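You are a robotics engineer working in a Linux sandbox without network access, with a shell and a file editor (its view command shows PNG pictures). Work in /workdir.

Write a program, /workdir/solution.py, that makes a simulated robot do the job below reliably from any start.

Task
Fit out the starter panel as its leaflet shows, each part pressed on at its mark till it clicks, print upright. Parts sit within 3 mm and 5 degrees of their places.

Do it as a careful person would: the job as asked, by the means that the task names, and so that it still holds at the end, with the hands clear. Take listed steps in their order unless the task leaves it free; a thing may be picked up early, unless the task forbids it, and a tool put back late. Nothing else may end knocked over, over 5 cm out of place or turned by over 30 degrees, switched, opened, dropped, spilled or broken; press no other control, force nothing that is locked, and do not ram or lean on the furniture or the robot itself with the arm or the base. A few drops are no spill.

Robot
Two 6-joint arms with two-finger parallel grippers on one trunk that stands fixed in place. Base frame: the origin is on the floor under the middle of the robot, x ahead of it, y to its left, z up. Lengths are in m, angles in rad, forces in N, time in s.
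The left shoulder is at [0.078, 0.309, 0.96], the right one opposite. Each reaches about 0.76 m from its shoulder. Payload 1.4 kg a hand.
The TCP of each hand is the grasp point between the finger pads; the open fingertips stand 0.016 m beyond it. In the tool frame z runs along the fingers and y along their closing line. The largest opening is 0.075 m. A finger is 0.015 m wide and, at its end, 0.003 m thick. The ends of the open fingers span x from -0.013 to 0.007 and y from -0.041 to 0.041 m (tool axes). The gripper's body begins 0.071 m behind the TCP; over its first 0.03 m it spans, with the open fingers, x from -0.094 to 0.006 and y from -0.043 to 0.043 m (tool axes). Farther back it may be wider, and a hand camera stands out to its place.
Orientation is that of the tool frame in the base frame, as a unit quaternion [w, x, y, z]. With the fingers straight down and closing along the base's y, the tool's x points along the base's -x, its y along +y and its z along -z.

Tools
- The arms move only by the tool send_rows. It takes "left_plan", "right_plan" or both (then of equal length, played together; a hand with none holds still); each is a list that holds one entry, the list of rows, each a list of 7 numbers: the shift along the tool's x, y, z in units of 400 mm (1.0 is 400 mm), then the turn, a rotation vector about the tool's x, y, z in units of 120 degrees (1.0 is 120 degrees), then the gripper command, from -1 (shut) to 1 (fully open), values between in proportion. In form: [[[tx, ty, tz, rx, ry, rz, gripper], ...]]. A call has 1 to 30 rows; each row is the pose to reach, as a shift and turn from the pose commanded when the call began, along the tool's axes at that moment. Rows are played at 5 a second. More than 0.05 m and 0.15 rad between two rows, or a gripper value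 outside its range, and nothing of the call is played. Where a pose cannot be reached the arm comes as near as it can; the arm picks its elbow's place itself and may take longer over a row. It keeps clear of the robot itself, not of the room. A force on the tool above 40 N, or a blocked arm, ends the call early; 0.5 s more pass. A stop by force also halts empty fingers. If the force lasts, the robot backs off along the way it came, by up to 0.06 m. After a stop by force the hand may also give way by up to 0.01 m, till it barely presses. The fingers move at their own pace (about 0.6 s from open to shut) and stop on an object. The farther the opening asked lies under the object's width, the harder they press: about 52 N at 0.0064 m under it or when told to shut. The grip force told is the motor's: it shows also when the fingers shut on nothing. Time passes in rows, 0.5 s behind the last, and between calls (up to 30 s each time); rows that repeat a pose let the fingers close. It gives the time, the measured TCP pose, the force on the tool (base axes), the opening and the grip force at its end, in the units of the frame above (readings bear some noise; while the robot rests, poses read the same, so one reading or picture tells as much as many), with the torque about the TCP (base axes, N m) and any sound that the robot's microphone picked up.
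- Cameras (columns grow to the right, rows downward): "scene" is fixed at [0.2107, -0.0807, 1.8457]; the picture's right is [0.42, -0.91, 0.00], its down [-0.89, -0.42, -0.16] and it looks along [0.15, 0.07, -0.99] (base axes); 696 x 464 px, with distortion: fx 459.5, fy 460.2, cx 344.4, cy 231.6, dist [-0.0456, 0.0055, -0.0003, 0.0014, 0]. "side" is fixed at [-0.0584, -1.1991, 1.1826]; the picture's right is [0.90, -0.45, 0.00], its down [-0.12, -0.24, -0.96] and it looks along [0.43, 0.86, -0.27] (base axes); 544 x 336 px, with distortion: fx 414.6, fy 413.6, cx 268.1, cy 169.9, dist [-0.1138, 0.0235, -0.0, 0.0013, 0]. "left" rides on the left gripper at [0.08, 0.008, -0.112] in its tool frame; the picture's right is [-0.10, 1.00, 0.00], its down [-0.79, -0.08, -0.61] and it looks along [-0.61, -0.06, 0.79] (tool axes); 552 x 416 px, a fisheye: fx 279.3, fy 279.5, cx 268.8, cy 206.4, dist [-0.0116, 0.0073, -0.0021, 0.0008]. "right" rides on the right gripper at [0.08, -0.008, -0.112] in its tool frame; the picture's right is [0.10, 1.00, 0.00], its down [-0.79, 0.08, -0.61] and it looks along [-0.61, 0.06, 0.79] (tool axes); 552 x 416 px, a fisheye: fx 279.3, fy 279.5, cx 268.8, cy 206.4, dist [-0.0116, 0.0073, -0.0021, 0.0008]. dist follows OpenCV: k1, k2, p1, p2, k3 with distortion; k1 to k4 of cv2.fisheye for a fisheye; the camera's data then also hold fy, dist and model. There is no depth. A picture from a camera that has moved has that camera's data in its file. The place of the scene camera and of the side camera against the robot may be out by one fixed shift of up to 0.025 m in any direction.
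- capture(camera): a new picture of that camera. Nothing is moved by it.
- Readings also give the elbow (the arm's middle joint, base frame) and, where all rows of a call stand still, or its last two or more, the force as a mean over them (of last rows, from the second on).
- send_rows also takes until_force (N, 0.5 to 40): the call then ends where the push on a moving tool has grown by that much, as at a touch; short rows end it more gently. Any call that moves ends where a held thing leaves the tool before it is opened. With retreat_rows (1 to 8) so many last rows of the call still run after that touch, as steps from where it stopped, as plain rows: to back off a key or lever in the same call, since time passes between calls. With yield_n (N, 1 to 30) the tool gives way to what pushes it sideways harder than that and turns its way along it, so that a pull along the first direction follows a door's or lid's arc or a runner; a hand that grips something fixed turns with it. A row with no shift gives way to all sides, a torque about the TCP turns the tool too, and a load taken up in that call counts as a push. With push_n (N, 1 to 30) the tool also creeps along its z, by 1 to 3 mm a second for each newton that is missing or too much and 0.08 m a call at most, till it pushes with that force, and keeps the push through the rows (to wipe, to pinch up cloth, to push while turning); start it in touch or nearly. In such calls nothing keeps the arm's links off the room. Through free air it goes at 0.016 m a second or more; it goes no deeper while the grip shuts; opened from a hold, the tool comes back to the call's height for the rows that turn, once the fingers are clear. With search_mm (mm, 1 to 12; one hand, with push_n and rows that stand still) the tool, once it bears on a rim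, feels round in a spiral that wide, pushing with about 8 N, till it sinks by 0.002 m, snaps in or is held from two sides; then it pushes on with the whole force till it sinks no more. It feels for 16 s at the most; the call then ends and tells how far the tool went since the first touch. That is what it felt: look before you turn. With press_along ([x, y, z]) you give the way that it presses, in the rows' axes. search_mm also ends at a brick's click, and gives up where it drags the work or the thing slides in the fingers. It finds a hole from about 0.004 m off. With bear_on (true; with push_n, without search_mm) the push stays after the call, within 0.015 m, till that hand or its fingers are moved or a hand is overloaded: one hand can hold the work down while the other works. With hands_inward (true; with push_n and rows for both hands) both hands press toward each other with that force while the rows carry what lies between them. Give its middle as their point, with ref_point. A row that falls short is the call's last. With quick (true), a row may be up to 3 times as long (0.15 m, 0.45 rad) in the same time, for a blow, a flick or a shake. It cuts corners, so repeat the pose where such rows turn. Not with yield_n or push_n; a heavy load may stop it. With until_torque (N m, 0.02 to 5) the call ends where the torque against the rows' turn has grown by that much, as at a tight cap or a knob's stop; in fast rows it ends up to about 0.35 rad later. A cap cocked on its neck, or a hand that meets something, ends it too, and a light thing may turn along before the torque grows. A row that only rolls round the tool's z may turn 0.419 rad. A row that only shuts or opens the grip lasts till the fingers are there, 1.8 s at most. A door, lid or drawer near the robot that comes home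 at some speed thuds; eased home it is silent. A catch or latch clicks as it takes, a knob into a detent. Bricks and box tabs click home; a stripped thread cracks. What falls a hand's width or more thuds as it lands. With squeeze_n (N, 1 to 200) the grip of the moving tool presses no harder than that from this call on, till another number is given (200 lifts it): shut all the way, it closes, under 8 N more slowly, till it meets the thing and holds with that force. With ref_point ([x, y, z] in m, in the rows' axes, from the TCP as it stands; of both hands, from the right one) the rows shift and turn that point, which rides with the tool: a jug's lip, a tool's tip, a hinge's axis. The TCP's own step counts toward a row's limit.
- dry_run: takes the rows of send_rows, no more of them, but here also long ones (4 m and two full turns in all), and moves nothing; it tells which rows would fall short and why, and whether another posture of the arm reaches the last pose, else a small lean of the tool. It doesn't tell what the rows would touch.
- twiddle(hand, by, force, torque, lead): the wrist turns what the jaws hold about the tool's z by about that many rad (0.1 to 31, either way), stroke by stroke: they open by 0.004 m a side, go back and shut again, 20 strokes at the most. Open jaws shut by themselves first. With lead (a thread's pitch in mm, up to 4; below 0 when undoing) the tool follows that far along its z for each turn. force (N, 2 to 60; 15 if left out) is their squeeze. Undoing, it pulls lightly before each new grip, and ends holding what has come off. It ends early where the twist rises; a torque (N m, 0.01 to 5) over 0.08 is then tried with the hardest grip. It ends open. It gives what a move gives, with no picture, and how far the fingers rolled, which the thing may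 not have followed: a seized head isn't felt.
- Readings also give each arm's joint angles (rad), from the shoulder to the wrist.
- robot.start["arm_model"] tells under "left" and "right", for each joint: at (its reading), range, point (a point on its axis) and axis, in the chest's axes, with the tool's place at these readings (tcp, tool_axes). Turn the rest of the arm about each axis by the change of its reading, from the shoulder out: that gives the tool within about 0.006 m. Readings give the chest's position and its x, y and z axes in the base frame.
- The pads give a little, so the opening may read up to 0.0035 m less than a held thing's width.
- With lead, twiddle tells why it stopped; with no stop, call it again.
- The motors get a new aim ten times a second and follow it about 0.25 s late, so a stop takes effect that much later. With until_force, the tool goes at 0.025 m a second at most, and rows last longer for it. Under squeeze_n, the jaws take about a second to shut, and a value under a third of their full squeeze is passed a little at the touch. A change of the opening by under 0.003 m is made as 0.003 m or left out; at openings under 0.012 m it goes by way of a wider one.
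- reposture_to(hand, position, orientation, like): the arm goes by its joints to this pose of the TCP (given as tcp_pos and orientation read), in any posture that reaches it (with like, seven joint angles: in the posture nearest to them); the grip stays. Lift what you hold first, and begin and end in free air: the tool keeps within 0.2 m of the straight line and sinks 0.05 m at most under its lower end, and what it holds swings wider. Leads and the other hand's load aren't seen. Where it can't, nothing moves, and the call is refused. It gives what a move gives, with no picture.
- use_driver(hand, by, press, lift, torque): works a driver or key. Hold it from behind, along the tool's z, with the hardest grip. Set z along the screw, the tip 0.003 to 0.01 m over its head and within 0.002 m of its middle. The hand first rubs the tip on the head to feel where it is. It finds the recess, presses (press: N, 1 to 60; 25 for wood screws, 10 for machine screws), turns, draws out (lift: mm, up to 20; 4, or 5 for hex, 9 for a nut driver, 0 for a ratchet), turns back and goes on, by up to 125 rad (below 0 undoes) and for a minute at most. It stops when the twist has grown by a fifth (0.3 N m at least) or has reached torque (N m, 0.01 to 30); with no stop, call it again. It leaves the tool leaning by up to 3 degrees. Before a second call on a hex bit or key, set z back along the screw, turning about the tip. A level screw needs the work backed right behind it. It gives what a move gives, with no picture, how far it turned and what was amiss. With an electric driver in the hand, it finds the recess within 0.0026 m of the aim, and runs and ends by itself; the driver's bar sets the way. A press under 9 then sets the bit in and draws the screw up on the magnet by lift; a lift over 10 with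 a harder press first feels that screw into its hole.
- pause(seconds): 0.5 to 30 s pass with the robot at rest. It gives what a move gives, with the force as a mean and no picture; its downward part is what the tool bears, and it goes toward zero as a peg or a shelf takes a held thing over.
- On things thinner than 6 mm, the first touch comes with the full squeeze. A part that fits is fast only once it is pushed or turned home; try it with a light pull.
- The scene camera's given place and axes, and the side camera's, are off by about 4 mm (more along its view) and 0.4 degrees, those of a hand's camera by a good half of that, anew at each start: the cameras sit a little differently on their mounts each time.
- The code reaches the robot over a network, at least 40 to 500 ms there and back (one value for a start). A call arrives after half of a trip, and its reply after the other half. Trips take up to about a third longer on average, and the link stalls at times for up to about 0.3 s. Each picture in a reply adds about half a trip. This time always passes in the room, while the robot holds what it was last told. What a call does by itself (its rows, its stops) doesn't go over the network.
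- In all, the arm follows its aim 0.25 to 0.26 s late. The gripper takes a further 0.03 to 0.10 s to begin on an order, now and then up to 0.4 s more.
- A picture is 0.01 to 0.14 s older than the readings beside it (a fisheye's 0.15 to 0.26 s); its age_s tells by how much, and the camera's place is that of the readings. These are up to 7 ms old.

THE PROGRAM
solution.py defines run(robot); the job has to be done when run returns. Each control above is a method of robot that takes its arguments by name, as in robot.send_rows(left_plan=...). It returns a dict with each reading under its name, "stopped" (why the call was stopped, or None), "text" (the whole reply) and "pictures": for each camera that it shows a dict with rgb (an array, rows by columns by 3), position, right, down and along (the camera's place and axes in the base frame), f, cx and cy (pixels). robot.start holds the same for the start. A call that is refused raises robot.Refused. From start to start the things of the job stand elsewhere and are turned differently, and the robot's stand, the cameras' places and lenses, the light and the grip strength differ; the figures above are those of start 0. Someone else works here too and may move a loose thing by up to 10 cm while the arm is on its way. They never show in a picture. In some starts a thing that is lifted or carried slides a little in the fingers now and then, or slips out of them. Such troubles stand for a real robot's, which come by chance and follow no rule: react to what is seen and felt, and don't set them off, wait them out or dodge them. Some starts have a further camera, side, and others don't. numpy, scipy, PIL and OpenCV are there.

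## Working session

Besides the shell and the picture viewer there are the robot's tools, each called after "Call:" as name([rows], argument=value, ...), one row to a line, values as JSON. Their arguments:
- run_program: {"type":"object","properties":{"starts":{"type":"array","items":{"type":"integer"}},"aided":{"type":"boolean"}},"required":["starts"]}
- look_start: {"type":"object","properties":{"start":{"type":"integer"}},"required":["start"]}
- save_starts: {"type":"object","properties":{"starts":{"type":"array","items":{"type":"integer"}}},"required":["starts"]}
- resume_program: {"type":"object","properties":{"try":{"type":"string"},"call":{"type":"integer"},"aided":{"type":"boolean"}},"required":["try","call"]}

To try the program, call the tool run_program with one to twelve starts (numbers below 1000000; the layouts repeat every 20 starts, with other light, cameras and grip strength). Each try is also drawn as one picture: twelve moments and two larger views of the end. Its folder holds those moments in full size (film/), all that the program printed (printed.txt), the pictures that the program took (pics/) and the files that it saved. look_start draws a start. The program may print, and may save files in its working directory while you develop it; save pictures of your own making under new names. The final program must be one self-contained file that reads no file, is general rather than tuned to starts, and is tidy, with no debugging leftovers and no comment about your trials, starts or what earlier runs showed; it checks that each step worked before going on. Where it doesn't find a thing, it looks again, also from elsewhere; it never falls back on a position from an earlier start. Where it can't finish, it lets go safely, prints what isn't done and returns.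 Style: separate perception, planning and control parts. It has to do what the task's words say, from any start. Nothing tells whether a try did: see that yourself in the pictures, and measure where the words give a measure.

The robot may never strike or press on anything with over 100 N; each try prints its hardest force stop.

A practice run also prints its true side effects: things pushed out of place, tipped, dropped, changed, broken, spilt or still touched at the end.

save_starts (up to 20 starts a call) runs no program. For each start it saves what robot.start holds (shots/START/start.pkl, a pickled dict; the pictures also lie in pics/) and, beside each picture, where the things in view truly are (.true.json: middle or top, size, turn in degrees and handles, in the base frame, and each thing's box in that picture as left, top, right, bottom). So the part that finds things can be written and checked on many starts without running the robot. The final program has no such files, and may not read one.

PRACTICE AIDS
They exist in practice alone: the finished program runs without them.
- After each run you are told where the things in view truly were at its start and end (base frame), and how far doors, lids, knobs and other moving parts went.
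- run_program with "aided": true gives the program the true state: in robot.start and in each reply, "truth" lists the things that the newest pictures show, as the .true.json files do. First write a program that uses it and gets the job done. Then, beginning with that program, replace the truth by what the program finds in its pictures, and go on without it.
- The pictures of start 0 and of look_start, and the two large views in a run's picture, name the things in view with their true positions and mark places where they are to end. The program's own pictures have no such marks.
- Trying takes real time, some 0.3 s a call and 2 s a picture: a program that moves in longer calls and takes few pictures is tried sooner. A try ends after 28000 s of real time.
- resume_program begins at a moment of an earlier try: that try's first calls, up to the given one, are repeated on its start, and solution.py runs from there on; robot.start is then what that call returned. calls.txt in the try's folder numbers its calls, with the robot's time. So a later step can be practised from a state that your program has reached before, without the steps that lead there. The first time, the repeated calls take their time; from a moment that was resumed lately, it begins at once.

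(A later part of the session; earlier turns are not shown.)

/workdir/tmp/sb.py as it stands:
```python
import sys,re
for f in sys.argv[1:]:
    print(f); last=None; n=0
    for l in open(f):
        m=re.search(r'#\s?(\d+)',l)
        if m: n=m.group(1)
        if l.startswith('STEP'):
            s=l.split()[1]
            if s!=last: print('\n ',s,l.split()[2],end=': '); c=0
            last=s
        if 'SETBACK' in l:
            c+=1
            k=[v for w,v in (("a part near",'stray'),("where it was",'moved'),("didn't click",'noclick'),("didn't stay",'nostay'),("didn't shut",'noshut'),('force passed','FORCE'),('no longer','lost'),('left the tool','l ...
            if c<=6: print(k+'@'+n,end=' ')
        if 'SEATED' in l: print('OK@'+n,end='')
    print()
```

Call:
run_program(starts=[40,41,42,43,44,45,46,47,48,49], aided=true)

```text
start 40: the program ran to its end; ended at 2711 s after 1297 calls; force stops 0; side effects: none; picture: runs/014_start40/film.png
truly, at the start (base frame, m): wide breaker middle [0.648, 0.147, 0.752], turned 0.0 degrees; narrow breaker middle [0.558, 0.275, 0.766], turned -90.0 degrees; narrow breaker middle [0.438, 0.275, 0.766], turned -90.0 degrees; blue timer middle [0.558, 0.218, 0.764], turned -90.0 degrees; relay socket middle [0.417, 0.317, 0.744], turned 99.0 degrees; end stop middle [0.441, -0.429, 0.732], turned -90.0 degrees; rail contactor middle [0.438, 0.135, 0.768], turned -90.0 degrees; overload relay middle [0.573, -0.23, 0.765], turned -90.0 degrees; grey terminal middle [0.325, -0.218, 0.735], turned 109.0 degrees; grey terminal middle [0.492, -0.205, 0.735], turned 113.0 degrees; grey terminal middle [0.414, -0.208, 0.735], turned 19.0 degrees; blue terminal middle [0.355, -0.363, 0.735],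 turned 0.0 degrees; green terminal middle [0.347, -0.292, 0.735], turned 0.0 degrees; end stop middle [0.398, -0.315, 0.745], turned -90.0 degrees; orange relay middle [0.611, -0.31, 0.739], turned -18.0 degrees; black contact block middle [0.523, -0.463, 0.736], turned -7.0 degrees
truly, at the end (base frame, m): wide breaker middle [0.565, 0.007, 0.774], turned -90.0 degrees; narrow breaker middle [0.565, -0.047, 0.774], turned -90.0 degrees; narrow breaker middle [0.565, -0.029, 0.774], turned -90.0 degrees; blue timer middle [0.566, -0.067, 0.772], turned -90.0 degrees; relay socket middle [0.565, -0.091, 0.752], turned 90.0 degrees; end stop middle [0.441, -0.436, 0.731], turned -90.0 degrees; rail contactor middle [0.421, 0.012, 0.776], turned -90.0 degrees; overload relay middle [0.421, -0.033, 0.773], turned -90.0 degrees; grey terminal middle [0.421, -0.063, 0.758], turned -90.0 degrees; grey terminal middle [0.421, -0.076, 0.758], turned -89.0 degrees; grey terminal middle [0.421, -0.089, 0.758], turned -90.0 degrees; blue terminal middle [0.421, -0.102, 0.758], turned 90.0 degrees; green terminal middle [0.348, -0.291, 0.735], turned -5.0 degrees; end stop middle [0.566, -0.11, 0.754], turned -90.0 degrees; orange relay middle [0.611, -0.309, 0.739], turned -20.0 degrees; black contact block middle [0.523, -0.463, 0.736], turned -7.0 degrees
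1.22.....1.. cap 1297 calls 90 min

start 41: the program ran to its end; ended at 1572 s after 896 calls; force stops 0; side effects: none; picture: runs/014_start41/film.png
truly, at the start (base frame, m): wide breaker middle [0.513, 0.182, 0.755], turned 32.0 degrees; narrow breaker middle [0.458, 0.275, 0.766], turned -90.0 degrees; narrow breaker middle [0.338, 0.275, 0.766], turned -90.0 degrees; blue timer middle [0.395, 0.335, 0.738], turned 90.0 degrees; relay socket middle [0.231, 0.028, 0.744], turned 179.0 degrees; end stop middle [0.232, -0.217, 0.734], turned 29.0 degrees; rail contactor middle [0.338, 0.135, 0.768], turned -90.0 degrees; overload relay middle [0.473, -0.23, 0.765], turned -90.0 degrees; grey terminal middle [0.226, -0.137, 0.735], turned 0.0 degrees; grey terminal middle [0.229, -0.049, 0.735], turned 21.0 degrees; grey terminal middle [0.343, -0.202, 0.735], turned -71.0 degrees; blue terminal middle [0.357, -0.435, 0.732], turned -90.0 degrees; green terminal middle [0.254, -0.391, 0.735], turned 116.0 degrees; end stop middle [0.298, -0.315, 0.745], turned -90.0 degrees; orange relay middle [0.511, -0.463, 0.73], turned 65.0 degrees; black contact block middle [0.519, -0.325, 0.745], turned 157.0 degrees
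truly, at the end (base frame, m): wide breaker middle [0.465, 0.007, 0.774], turned -90.0 degrees; narrow breaker middle [0.465, -0.028, 0.774], turned -90.0 degrees; narrow breaker middle [0.465, -0.046, 0.774], turned -90.0 degrees; blue timer middle [0.465, -0.066, 0.772], turned -90.0 degrees; relay socket middle [0.465, -0.092, 0.752], turned 90.0 degrees; end stop middle [0.321, -0.126, 0.753], turned -90.0 degrees; rail contactor middle [0.321, 0.011, 0.776], turned -90.0 degrees; overload relay middle [0.321, -0.035, 0.773], turned -91.0 degrees; grey terminal middle [0.321, -0.076, 0.758], turned 90.0 degrees; grey terminal middle [0.321, -0.088, 0.758], turned 90.0 degrees; grey terminal middle [0.321, -0.064, 0.758], turned -90.0 degrees; blue terminal middle [0.321, -0.101, 0.758], turned -91.0 degrees; green terminal middle [0.321, -0.114, 0.758], turned -90.0 degrees; end stop middle [0.465, -0.111, 0.753], turned -90.0 degrees; orange relay middle [0.465, -0.092, 0.781], turned -90.0 degrees; black contact block middle [0.321, 0.011, 0.827], turned -90.0 degrees
................. 896 calls 52 min

start 42: the program ran to its end; ended at 2133 s after 1201 calls; force stops 0; side effects: none; picture: runs/014_start42/film.png
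truly, at the start (base frame, m): wide breaker middle [0.552, 0.113, 0.752], turned 0.0 degrees; narrow breaker middle [0.458, 0.275, 0.766], turned -90.0 degrees; narrow breaker middle [0.338, 0.275, 0.766], turned -90.0 degrees; blue timer middle [0.458, 0.218, 0.764], turned -90.0 degrees; relay socket middle [0.338, 0.212, 0.744], turned -90.0 degrees; end stop middle [0.243, -0.357, 0.734], turned 106.0 degrees; rail contactor middle [0.338, 0.135, 0.768], turned -90.0 degrees; overload relay middle [0.473, -0.23, 0.765], turned -90.0 degrees; grey terminal middle [0.383, -0.215, 0.75], turned -90.0 degrees; grey terminal middle [0.383, -0.315, 0.75], turned -90.0 degrees; grey terminal middle [0.298, -0.215, 0.75], turned -90.0 degrees; blue terminal middle [0.383, -0.365, 0.75], turned -90.0 degrees; green terminal middle [0.26, -0.267, 0.735], turned -65.0 degrees; end stop middle [0.222, -0.158, 0.734], turned 176.0 degrees; orange relay middle [0.469, -0.422, 0.739], turned -93.0 degrees; black contact block middle [0.392, -0.455, 0.736], turned -77.0 degrees
truly, at the end (base frame, m): wide breaker middle [0.465, 0.008, 0.774], turned -91.0 degrees; narrow breaker middle [0.466, -0.028, 0.774], turned -91.0 degrees; narrow breaker middle [0.466, -0.046, 0.774], turned -91.0 degrees; blue timer middle [0.466, -0.066, 0.772], turned -91.0 degrees; relay socket middle [0.465, -0.092, 0.752], turned -90.0 degrees; end stop middle [0.465, -0.111, 0.753], turned -90.0 degrees; rail contactor middle [0.321, 0.011, 0.776], turned -90.0 degrees; overload relay middle [0.321, -0.035, 0.773], turned -91.0 degrees; grey terminal middle [0.321, -0.076, 0.758], turned -90.0 degrees; grey terminal middle [0.321, -0.064, 0.758], turned -91.0 degrees; grey terminal middle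 [0.321, -0.089, 0.758], turned -90.0 degrees; blue terminal middle [0.321, -0.102, 0.758], turned 90.0 degrees; green terminal middle [0.321, -0.115, 0.758], turned -90.0 degrees; end stop middle [0.321, -0.126, 0.754], turned 89.0 degrees; orange relay middle [0.465, -0.092, 0.781], turned -90.0 degrees; black contact block middle [0.322, 0.011, 0.827], turned 91.0 degrees
1...........12... 1201 calls 70 min

start 43: the program ran to its end; ended at 2632 s after 1482 calls; force stops 0; side effects: sp relay is still touched; picture: runs/014_start43/film.png
truly, at the start (base frame, m): wide breaker middle [0.553, 0.403, 0.752], turned 8.0 degrees; narrow breaker middle [0.458, 0.425, 0.766], turned -90.0 degrees; narrow breaker middle [0.338, 0.425, 0.766], turned -90.0 degrees; blue timer middle [0.454, 0.473, 0.74], turned 89.0 degrees; relay socket middle [0.338, 0.362, 0.744], turned -90.0 degrees; end stop middle [0.241, -0.233, 0.734], turned -145.0 degrees; rail contactor middle [0.338, 0.285, 0.768], turned -90.0 degrees; overload relay middle [0.473, -0.08, 0.765], turned -90.0 degrees; grey terminal middle [0.243, 0.005, 0.735], turned 20.0 degrees; grey terminal middle [0.37, -0.066, 0.735], turned -46.0 degrees; grey terminal middle [0.298, -0.065, 0.75], turned -90.0 degrees; blue terminal middle [0.315, -0.28, 0.733], turned -90.0 degrees; green terminal middle [0.226, 0.094, 0.735], turned 128.0 degrees; end stop middle [0.254, -0.168, 0.734], turned -87.0 degrees; orange relay middle [0.48, -0.168, 0.739], turned 165.0 degrees; black contact block middle [0.501, -0.291, 0.741], turned -45.0 degrees
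truly, at the end (base frame, m): wide breaker middle [0.465, 0.158, 0.774], turned -90.0 degrees; narrow breaker middle [0.465, 0.123, 0.774], turned -90.0 degrees; narrow breaker middle [0.465, 0.105, 0.774], turned -90.0 degrees; blue timer middle [0.465, 0.084, 0.772], turned -90.0 degrees; relay socket middle [0.465, 0.059, 0.752], turned 90.0 degrees; end stop middle [0.321, 0.027, 0.753], turned 90.0 degrees; rail contactor middle [0.321, 0.162, 0.776], turned -90.0 degrees; overload relay middle [0.321, 0.115, 0.773], turned -90.0 degrees; grey terminal middle [0.321, 0.063, 0.758], turned 90.0 degrees; grey terminal middle [0.321, 0.075, 0.758], turned -90.0 degrees; grey terminal middle [0.321, 0.087, 0.758], turned -90.0 degrees; blue terminal middle [0.322, 0.05, 0.758], turned 90.0 degrees; green terminal middle [0.322, 0.038, 0.758], turned -90.0 degrees; end stop middle [0.465, 0.041, 0.753], turned 90.0 degrees; orange relay middle [0.362, 0.325, 0.799], turned 30.0 degrees; black contact block middle [0.321, 0.162, 0.827], turned 91.0 degrees
1....1.........F cap 1482 calls 90 min

start 44: the program ran to its end; ended at 2387 s after 1392 calls; force stops 1, the hardest at 40 N; side effects: none; picture: runs/014_start44/film.png
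truly, at the start (base frame, m): wide breaker middle [0.458, 0.19, 0.766], turned -90.0 degrees; narrow breaker middle [0.458, 0.325, 0.766], turned -90.0 degrees; narrow breaker middle [0.338, 0.325, 0.766], turned -90.0 degrees; blue timer middle [0.437, 0.4, 0.736], turned 90.0 degrees; relay socket middle [0.323, 0.408, 0.733], turned -83.0 degrees; end stop middle [0.253, -0.22, 0.734], turned -81.0 degrees; rail contactor middle [0.338, 0.185, 0.768], turned -90.0 degrees; overload relay middle [0.473, -0.18, 0.765], turned -90.0 degrees; grey terminal middle [0.383, -0.165, 0.75], turned -90.0 degrees; grey terminal middle [0.383, -0.265, 0.75], turned -90.0 degrees; grey terminal middle [0.231, -0.172, 0.735], turned 147.0 degrees; blue terminal middle [0.286, -0.375, 0.734], turned -90.0 degrees; green terminal middle [0.319, -0.159, 0.735], turned -66.0 degrees; end stop middle [0.243, -0.269, 0.734], turned -117.0 degrees; orange relay middle [0.485, -0.407, 0.73], turned -62.0 degrees; black contact block middle [0.473, -0.258, 0.745], turned -90.0 degrees
truly, at the end (base frame, m): wide breaker middle [0.464, 0.059, 0.774], turned -90.0 degrees; narrow breaker middle [0.465, 0.024, 0.774], turned -90.0 degrees; narrow breaker middle [0.464, 0.006, 0.774], turned -89.0 degrees; blue timer middle [0.464, -0.015, 0.773], turned -89.0 degrees; relay socket middle [0.465, -0.04, 0.752], turned 90.0 degrees; end stop middle [0.486, -0.074, 0.748], turned -180.0 degrees; rail contactor middle [0.321, 0.063, 0.776], turned -90.0 degrees; overload relay middle [0.321, 0.016, 0.773], turned -89.0 degrees; grey terminal middle [0.321, -0.013, 0.758], turned -89.0 degrees; grey terminal middle [0.321, -0.025, 0.758], turned -90.0 degrees; grey terminal middle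 [0.321, -0.037, 0.758], turned 90.0 degrees; blue terminal middle [0.321, -0.049, 0.758], turned 90.0 degrees; green terminal middle [0.359, -0.223, 0.75], turned 100.0 degrees; end stop middle [0.321, -0.074, 0.753], turned -90.0 degrees; orange relay middle [0.329, -0.168, 0.749], turned 150.0 degrees; black contact block middle [0.321, 0.063, 0.827], turned -90.0 degrees
...1........F..F. 1392 calls 83 min

start 45: the program ran to its end; ended at 2189 s after 1246 calls; force stops 0; side effects: none; picture: runs/014_start45/film.png
truly, at the start (base frame, m): wide breaker middle [0.608, 0.35, 0.752], turned 0.0 degrees; narrow breaker middle [0.508, 0.375, 0.766], turned -90.0 degrees; narrow breaker middle [0.388, 0.375, 0.766], turned -90.0 degrees; blue timer middle [0.432, 0.453, 0.736], turned 66.0 degrees; relay socket middle [0.388, 0.312, 0.744], turned -90.0 degrees; end stop middle [0.348, -0.165, 0.745], turned -90.0 degrees; rail contactor middle [0.388, 0.235, 0.768], turned -90.0 degrees; overload relay middle [0.564, -0.152, 0.751], turned -4.0 degrees; grey terminal middle [0.296, -0.103, 0.735], turned 32.0 degrees; grey terminal middle [0.407, -0.083, 0.735], turned 57.0 degrees; grey terminal middle [0.272, -0.166, 0.735], turned -165.0 degrees; blue terminal middle [0.367, -0.329, 0.733], turned -90.0 degrees; green terminal middle [0.292, -0.282, 0.735], turned -87.0 degrees; end stop middle [0.432, -0.213, 0.734], turned -101.0 degrees; orange relay middle [0.564, -0.28, 0.739], turned -179.0 degrees; black contact block middle [0.466, -0.334, 0.742], turned 162.0 degrees
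truly, at the end (base frame, m): wide breaker middle [0.515, 0.107, 0.774], turned -90.0 degrees; narrow breaker middle [0.515, 0.054, 0.774], turned -90.0 degrees; narrow breaker middle [0.515, 0.071, 0.774], turned -90.0 degrees; blue timer middle [0.515, 0.033, 0.772], turned -91.0 degrees; relay socket middle [0.515, 0.008, 0.752], turned -90.0 degrees; end stop middle [0.371, -0.024, 0.754], turned -89.0 degrees; rail contactor middle [0.371, 0.111, 0.776], turned -90.0 degrees; overload relay middle [0.371, 0.066, 0.773], turned -90.0 degrees; grey terminal middle [0.371, 0.037, 0.758], turned 90.0 degrees; grey terminal middle [0.371, 0.013, 0.758], turned 90.0 degrees; grey terminal middle [0.371, 0.025, 0.758], turned 90.0 degrees; blue terminal middle [0.371, 0.0, 0.758], turned 90.0 degrees; green terminal middle [0.371, -0.012, 0.758], turned 90.0 degrees; end stop middle [0.518, -0.015, 0.757], turned -91.0 degrees; orange relay middle [0.412, -0.182, 0.749], turned 130.0 degrees; black contact block middle [0.371, 0.111, 0.827], turned -90.0 degrees
...1.1........1F1 1246 calls 70 min

start 46: the program ran to its end; ended at 1609 s after 1005 calls; force stops 0; side effects: none; picture: runs/014_start46/film.png
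truly, at the start (base frame, m): wide breaker middle [0.583, 0.254, 0.755], turned 0.0 degrees; narrow breaker middle [0.508, 0.375, 0.766], turned -90.0 degrees; narrow breaker middle [0.388, 0.375, 0.766], turned -90.0 degrees; blue timer middle [0.459, 0.459, 0.735], turned 82.0 degrees; relay socket middle [0.388, 0.312, 0.744], turned -90.0 degrees; end stop middle [0.348, -0.165, 0.745], turned -90.0 degrees; rail contactor middle [0.388, 0.235, 0.768], turned -90.0 degrees; overload relay middle [0.523, -0.13, 0.765], turned -90.0 degrees; grey terminal middle [0.433, -0.115, 0.75], turned -90.0 degrees; grey terminal middle [0.433, -0.215, 0.75], turned -90.0 degrees; grey terminal middle [0.282, -0.142, 0.735], turned -136.0 degrees; blue terminal middle [0.283, -0.277, 0.735], turned -16.0 degrees; green terminal middle [0.433, -0.165, 0.75], turned -90.0 degrees; end stop middle [0.348, -0.215, 0.745], turned -90.0 degrees; orange relay middle [0.44, -0.329, 0.737], turned -90.0 degrees; black contact block middle [0.518, -0.372, 0.736], turned -158.0 degrees
truly, at the end (base frame, m): wide breaker middle [0.515, 0.108, 0.774], turned -90.0 degrees; narrow breaker middle [0.515, 0.054, 0.774], turned -90.0 degrees; narrow breaker middle [0.515, 0.072, 0.774], turned -89.0 degrees; blue timer middle [0.515, 0.034, 0.772], turned -90.0 degrees; relay socket middle [0.388, 0.312, 0.744], turned -90.0 degrees; end stop middle [0.515, -0.011, 0.754], turned -91.0 degrees; rail contactor middle [0.371, 0.112, 0.776], turned -90.0 degrees; overload relay middle [0.371, 0.065, 0.773], turned -91.0 degrees; grey terminal middle [0.371, 0.037, 0.758], turned 89.0 degrees; grey terminal middle [0.371, 0.024, 0.758], turned 90.0 degrees; grey terminal middle [0.371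, 0.012, 0.758], turned -90.0 degrees; blue terminal middle [0.371, 0.0, 0.758], turned -90.0 degrees; green terminal middle [0.371, -0.012, 0.758], turned 90.0 degrees; end stop middle [0.371, -0.023, 0.753], turned 89.0 degrees; orange relay middle [0.44, -0.333, 0.736], turned -90.0 degrees; black contact block middle [0.371, 0.112, 0.827], turned 90.0 degrees
....F........... 1005 calls 57 min

start 47: the program ran to its end; ended at 2247 s after 1328 calls; force stops 0; side effects: none; picture: runs/014_start47/film.png
truly, at the start (base frame, m): wide breaker middle [0.557, 0.389, 0.752], turned 0.0 degrees; narrow breaker middle [0.458, 0.425, 0.766], turned -90.0 degrees; narrow breaker middle [0.338, 0.425, 0.766], turned -90.0 degrees; blue timer middle [0.415, 0.5, 0.736], turned 90.0 degrees; relay socket middle [0.338, 0.362, 0.744], turned -90.0 degrees; end stop middle [0.285, -0.047, 0.734], turned 174.0 degrees; rail contactor middle [0.338, 0.285, 0.768], turned -90.0 degrees; overload relay middle [0.505, -0.084, 0.751], turned -43.0 degrees; grey terminal middle [0.235, 0.134, 0.735], turned -7.0 degrees; grey terminal middle [0.265, -0.227, 0.735], turned 15.0 degrees; grey terminal middle [0.236, -0.061, 0.735], turned 26.0 degrees; blue terminal middle [0.341, -0.288, 0.732], turned -90.0 degrees; green terminal middle [0.401, -0.063, 0.735], turned -120.0 degrees; end stop middle [0.219, 0.06, 0.734], turned -174.0 degrees; orange relay middle [0.418, -0.296, 0.73], turned -44.0 degrees; black contact block middle [0.473, -0.158, 0.745], turned -90.0 degrees
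truly, at the end (base frame, m): wide breaker middle [0.465, 0.158, 0.774], turned -90.0 degrees; narrow breaker middle [0.465, 0.103, 0.774], turned -90.0 degrees; narrow breaker middle [0.465, 0.121, 0.774], turned -90.0 degrees; blue timer middle [0.465, 0.083, 0.772], turned -91.0 degrees; relay socket middle [0.465, 0.058, 0.752], turned 90.0 degrees; end stop middle [0.465, 0.039, 0.753], turned 90.0 degrees; rail contactor middle [0.321, 0.161, 0.776], turned -91.0 degrees; overload relay middle [0.321, 0.116, 0.773], turned -90.0 degrees; grey terminal middle [0.321, 0.062, 0.758], turned 90.0 degrees; grey terminal middle [0.321, 0.087, 0.758], turned 91.0 degrees; grey terminal middle [0.321, 0.075, 0.758], turned -90.0 degrees; blue terminal middle [0.321, 0.05, 0.758], turned -90.0 degrees; green terminal middle [0.321, 0.037, 0.758], turned 89.0 degrees; end stop middle [0.322, 0.026, 0.754], turned 89.0 degrees; orange relay middle [0.465, 0.058, 0.781], turned -92.0 degrees; black contact block middle [0.322, 0.161, 0.827], turned -90.0 degrees
......11..1....1. 1328 calls 73 min

start 48: the program ran to its end; ended at 2666 s after 1536 calls; force stops 0; side effects: sp green is still touched; picture: runs/014_start48/film.png
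truly, at the start (base frame, m): wide breaker middle [0.551, 0.195, 0.752], turned 0.0 degrees; narrow breaker middle [0.458, 0.325, 0.766], turned -90.0 degrees; narrow breaker middle [0.338, 0.325, 0.766], turned -90.0 degrees; blue timer middle [0.458, 0.268, 0.764], turned -90.0 degrees; relay socket middle [0.267, 0.381, 0.74], turned -4.0 degrees; end stop middle [0.236, 0.015, 0.734], turned -29.0 degrees; rail contactor middle [0.384, 0.156, 0.751], turned -42.0 degrees; overload relay middle [0.47, -0.422, 0.742], turned 113.0 degrees; grey terminal middle [0.39, -0.158, 0.735], turned 175.0 degrees; grey terminal middle [0.383, -0.265, 0.75], turned -90.0 degrees; grey terminal middle [0.242, -0.265, 0.735], turned 19.0 degrees; blue terminal middle [0.383, -0.315, 0.75], turned -90.0 degrees; green terminal middle [0.383, -0.215, 0.75], turned -90.0 degrees; end stop middle [0.25, -0.171, 0.734], turned 59.0 degrees; orange relay middle [0.473, -0.325, 0.749], turned -90.0 degrees; black contact block middle [0.5, -0.175, 0.745], turned 24.0 degrees
truly, at the end (base frame, m): wide breaker middle [0.465, 0.058, 0.774], turned -91.0 degrees; narrow breaker middle [0.465, 0.004, 0.774], turned -90.0 degrees; narrow breaker middle [0.465, 0.022, 0.774], turned -91.0 degrees; blue timer middle [0.465, -0.016, 0.772], turned -89.0 degrees; relay socket middle [0.3, -0.228, 0.744], turned 110.0 degrees; end stop middle [0.358, 0.283, 0.734], turned 0.0 degrees; rail contactor middle [0.321, 0.061, 0.776], turned -90.0 degrees; overload relay middle [0.321, 0.016, 0.773], turned -89.0 degrees; grey terminal middle [0.321, -0.025, 0.758], turned 91.0 degrees; grey terminal middle [0.321, -0.013, 0.758], turned 91.0 degrees; grey terminal middle [0.321, -0.038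, 0.758], turned 91.0 degrees; blue terminal middle [0.321, -0.05, 0.758], turned -89.0 degrees; green terminal middle [0.32, -0.063, 0.766], turned -90.0 degrees; end stop middle [0.476, -0.304, 0.745], turned 109.0 degrees; orange relay middle [0.474, -0.326, 0.749], turned -91.0 degrees; black contact block middle [0.5, -0.175, 0.745], turned 24.0 degrees
....FF....1. cap 1536 calls 90 min

start 49: the program ran to its end; ended at 2332 s after 1366 calls; force stops 0; side effects: none; picture: runs/014_start49/film.png
truly, at the start (base frame, m): wide breaker middle [0.522, 0.168, 0.755], turned 18.0 degrees; narrow breaker middle [0.458, 0.325, 0.766], turned -90.0 degrees; narrow breaker middle [0.338, 0.325, 0.766], turned -90.0 degrees; blue timer middle [0.5, 0.391, 0.737], turned 90.0 degrees; relay socket middle [0.283, 0.402, 0.733], turned 161.0 degrees; end stop middle [0.227, -0.018, 0.734], turned 30.0 degrees; rail contactor middle [0.338, 0.185, 0.768], turned -90.0 degrees; overload relay middle [0.473, -0.397, 0.748], turned -90.0 degrees; grey terminal middle [0.383, -0.165, 0.75], turned -90.0 degrees; grey terminal middle [0.31, -0.38, 0.733], turned -90.0 degrees; grey terminal middle [0.244, -0.146, 0.735], turned -57.0 degrees; blue terminal middle [0.235, -0.274, 0.735], turned -23.0 degrees; green terminal middle [0.319, -0.146, 0.735], turned -66.0 degrees; end stop middle [0.247, -0.195, 0.734], turned -66.0 degrees; orange relay middle [0.493, -0.229, 0.739], turned -109.0 degrees; black contact block middle [0.394, -0.38, 0.743], turned 66.0 degrees
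truly, at the end (base frame, m): wide breaker middle [0.465, 0.057, 0.774], turned -90.0 degrees; narrow breaker middle [0.465, 0.022, 0.774], turned -90.0 degrees; narrow breaker middle [0.465, 0.004, 0.774], turned -90.0 degrees; blue timer middle [0.465, -0.016, 0.772], turned -90.0 degrees; relay socket middle [0.465, -0.041, 0.752], turned 90.0 degrees; end stop middle [0.321, -0.074, 0.753], turned 89.0 degrees; rail contactor middle [0.321, 0.062, 0.776], turned -90.0 degrees; overload relay middle [0.321, 0.015, 0.773], turned -89.0 degrees; grey terminal middle [0.321, -0.014, 0.758], turned -90.0 degrees; grey terminal middle [0.321, -0.038, 0.758], turned 90.0 degrees; grey terminal middle [0.321, -0.026, 0.758], turned 89.0 degrees; blue terminal middle [0.321, -0.051, 0.758], turned 90.0 degrees; green terminal middle [0.321, -0.063, 0.758], turned 90.0 degrees; end stop middle [0.465, -0.062, 0.753], turned -90.0 degrees; orange relay middle [0.465, -0.041, 0.781], turned -89.0 degrees; black contact block middle [0.321, 0.062, 0.827], turned -90.0 degrees
...........1..1.. 1366 calls 74 min
```

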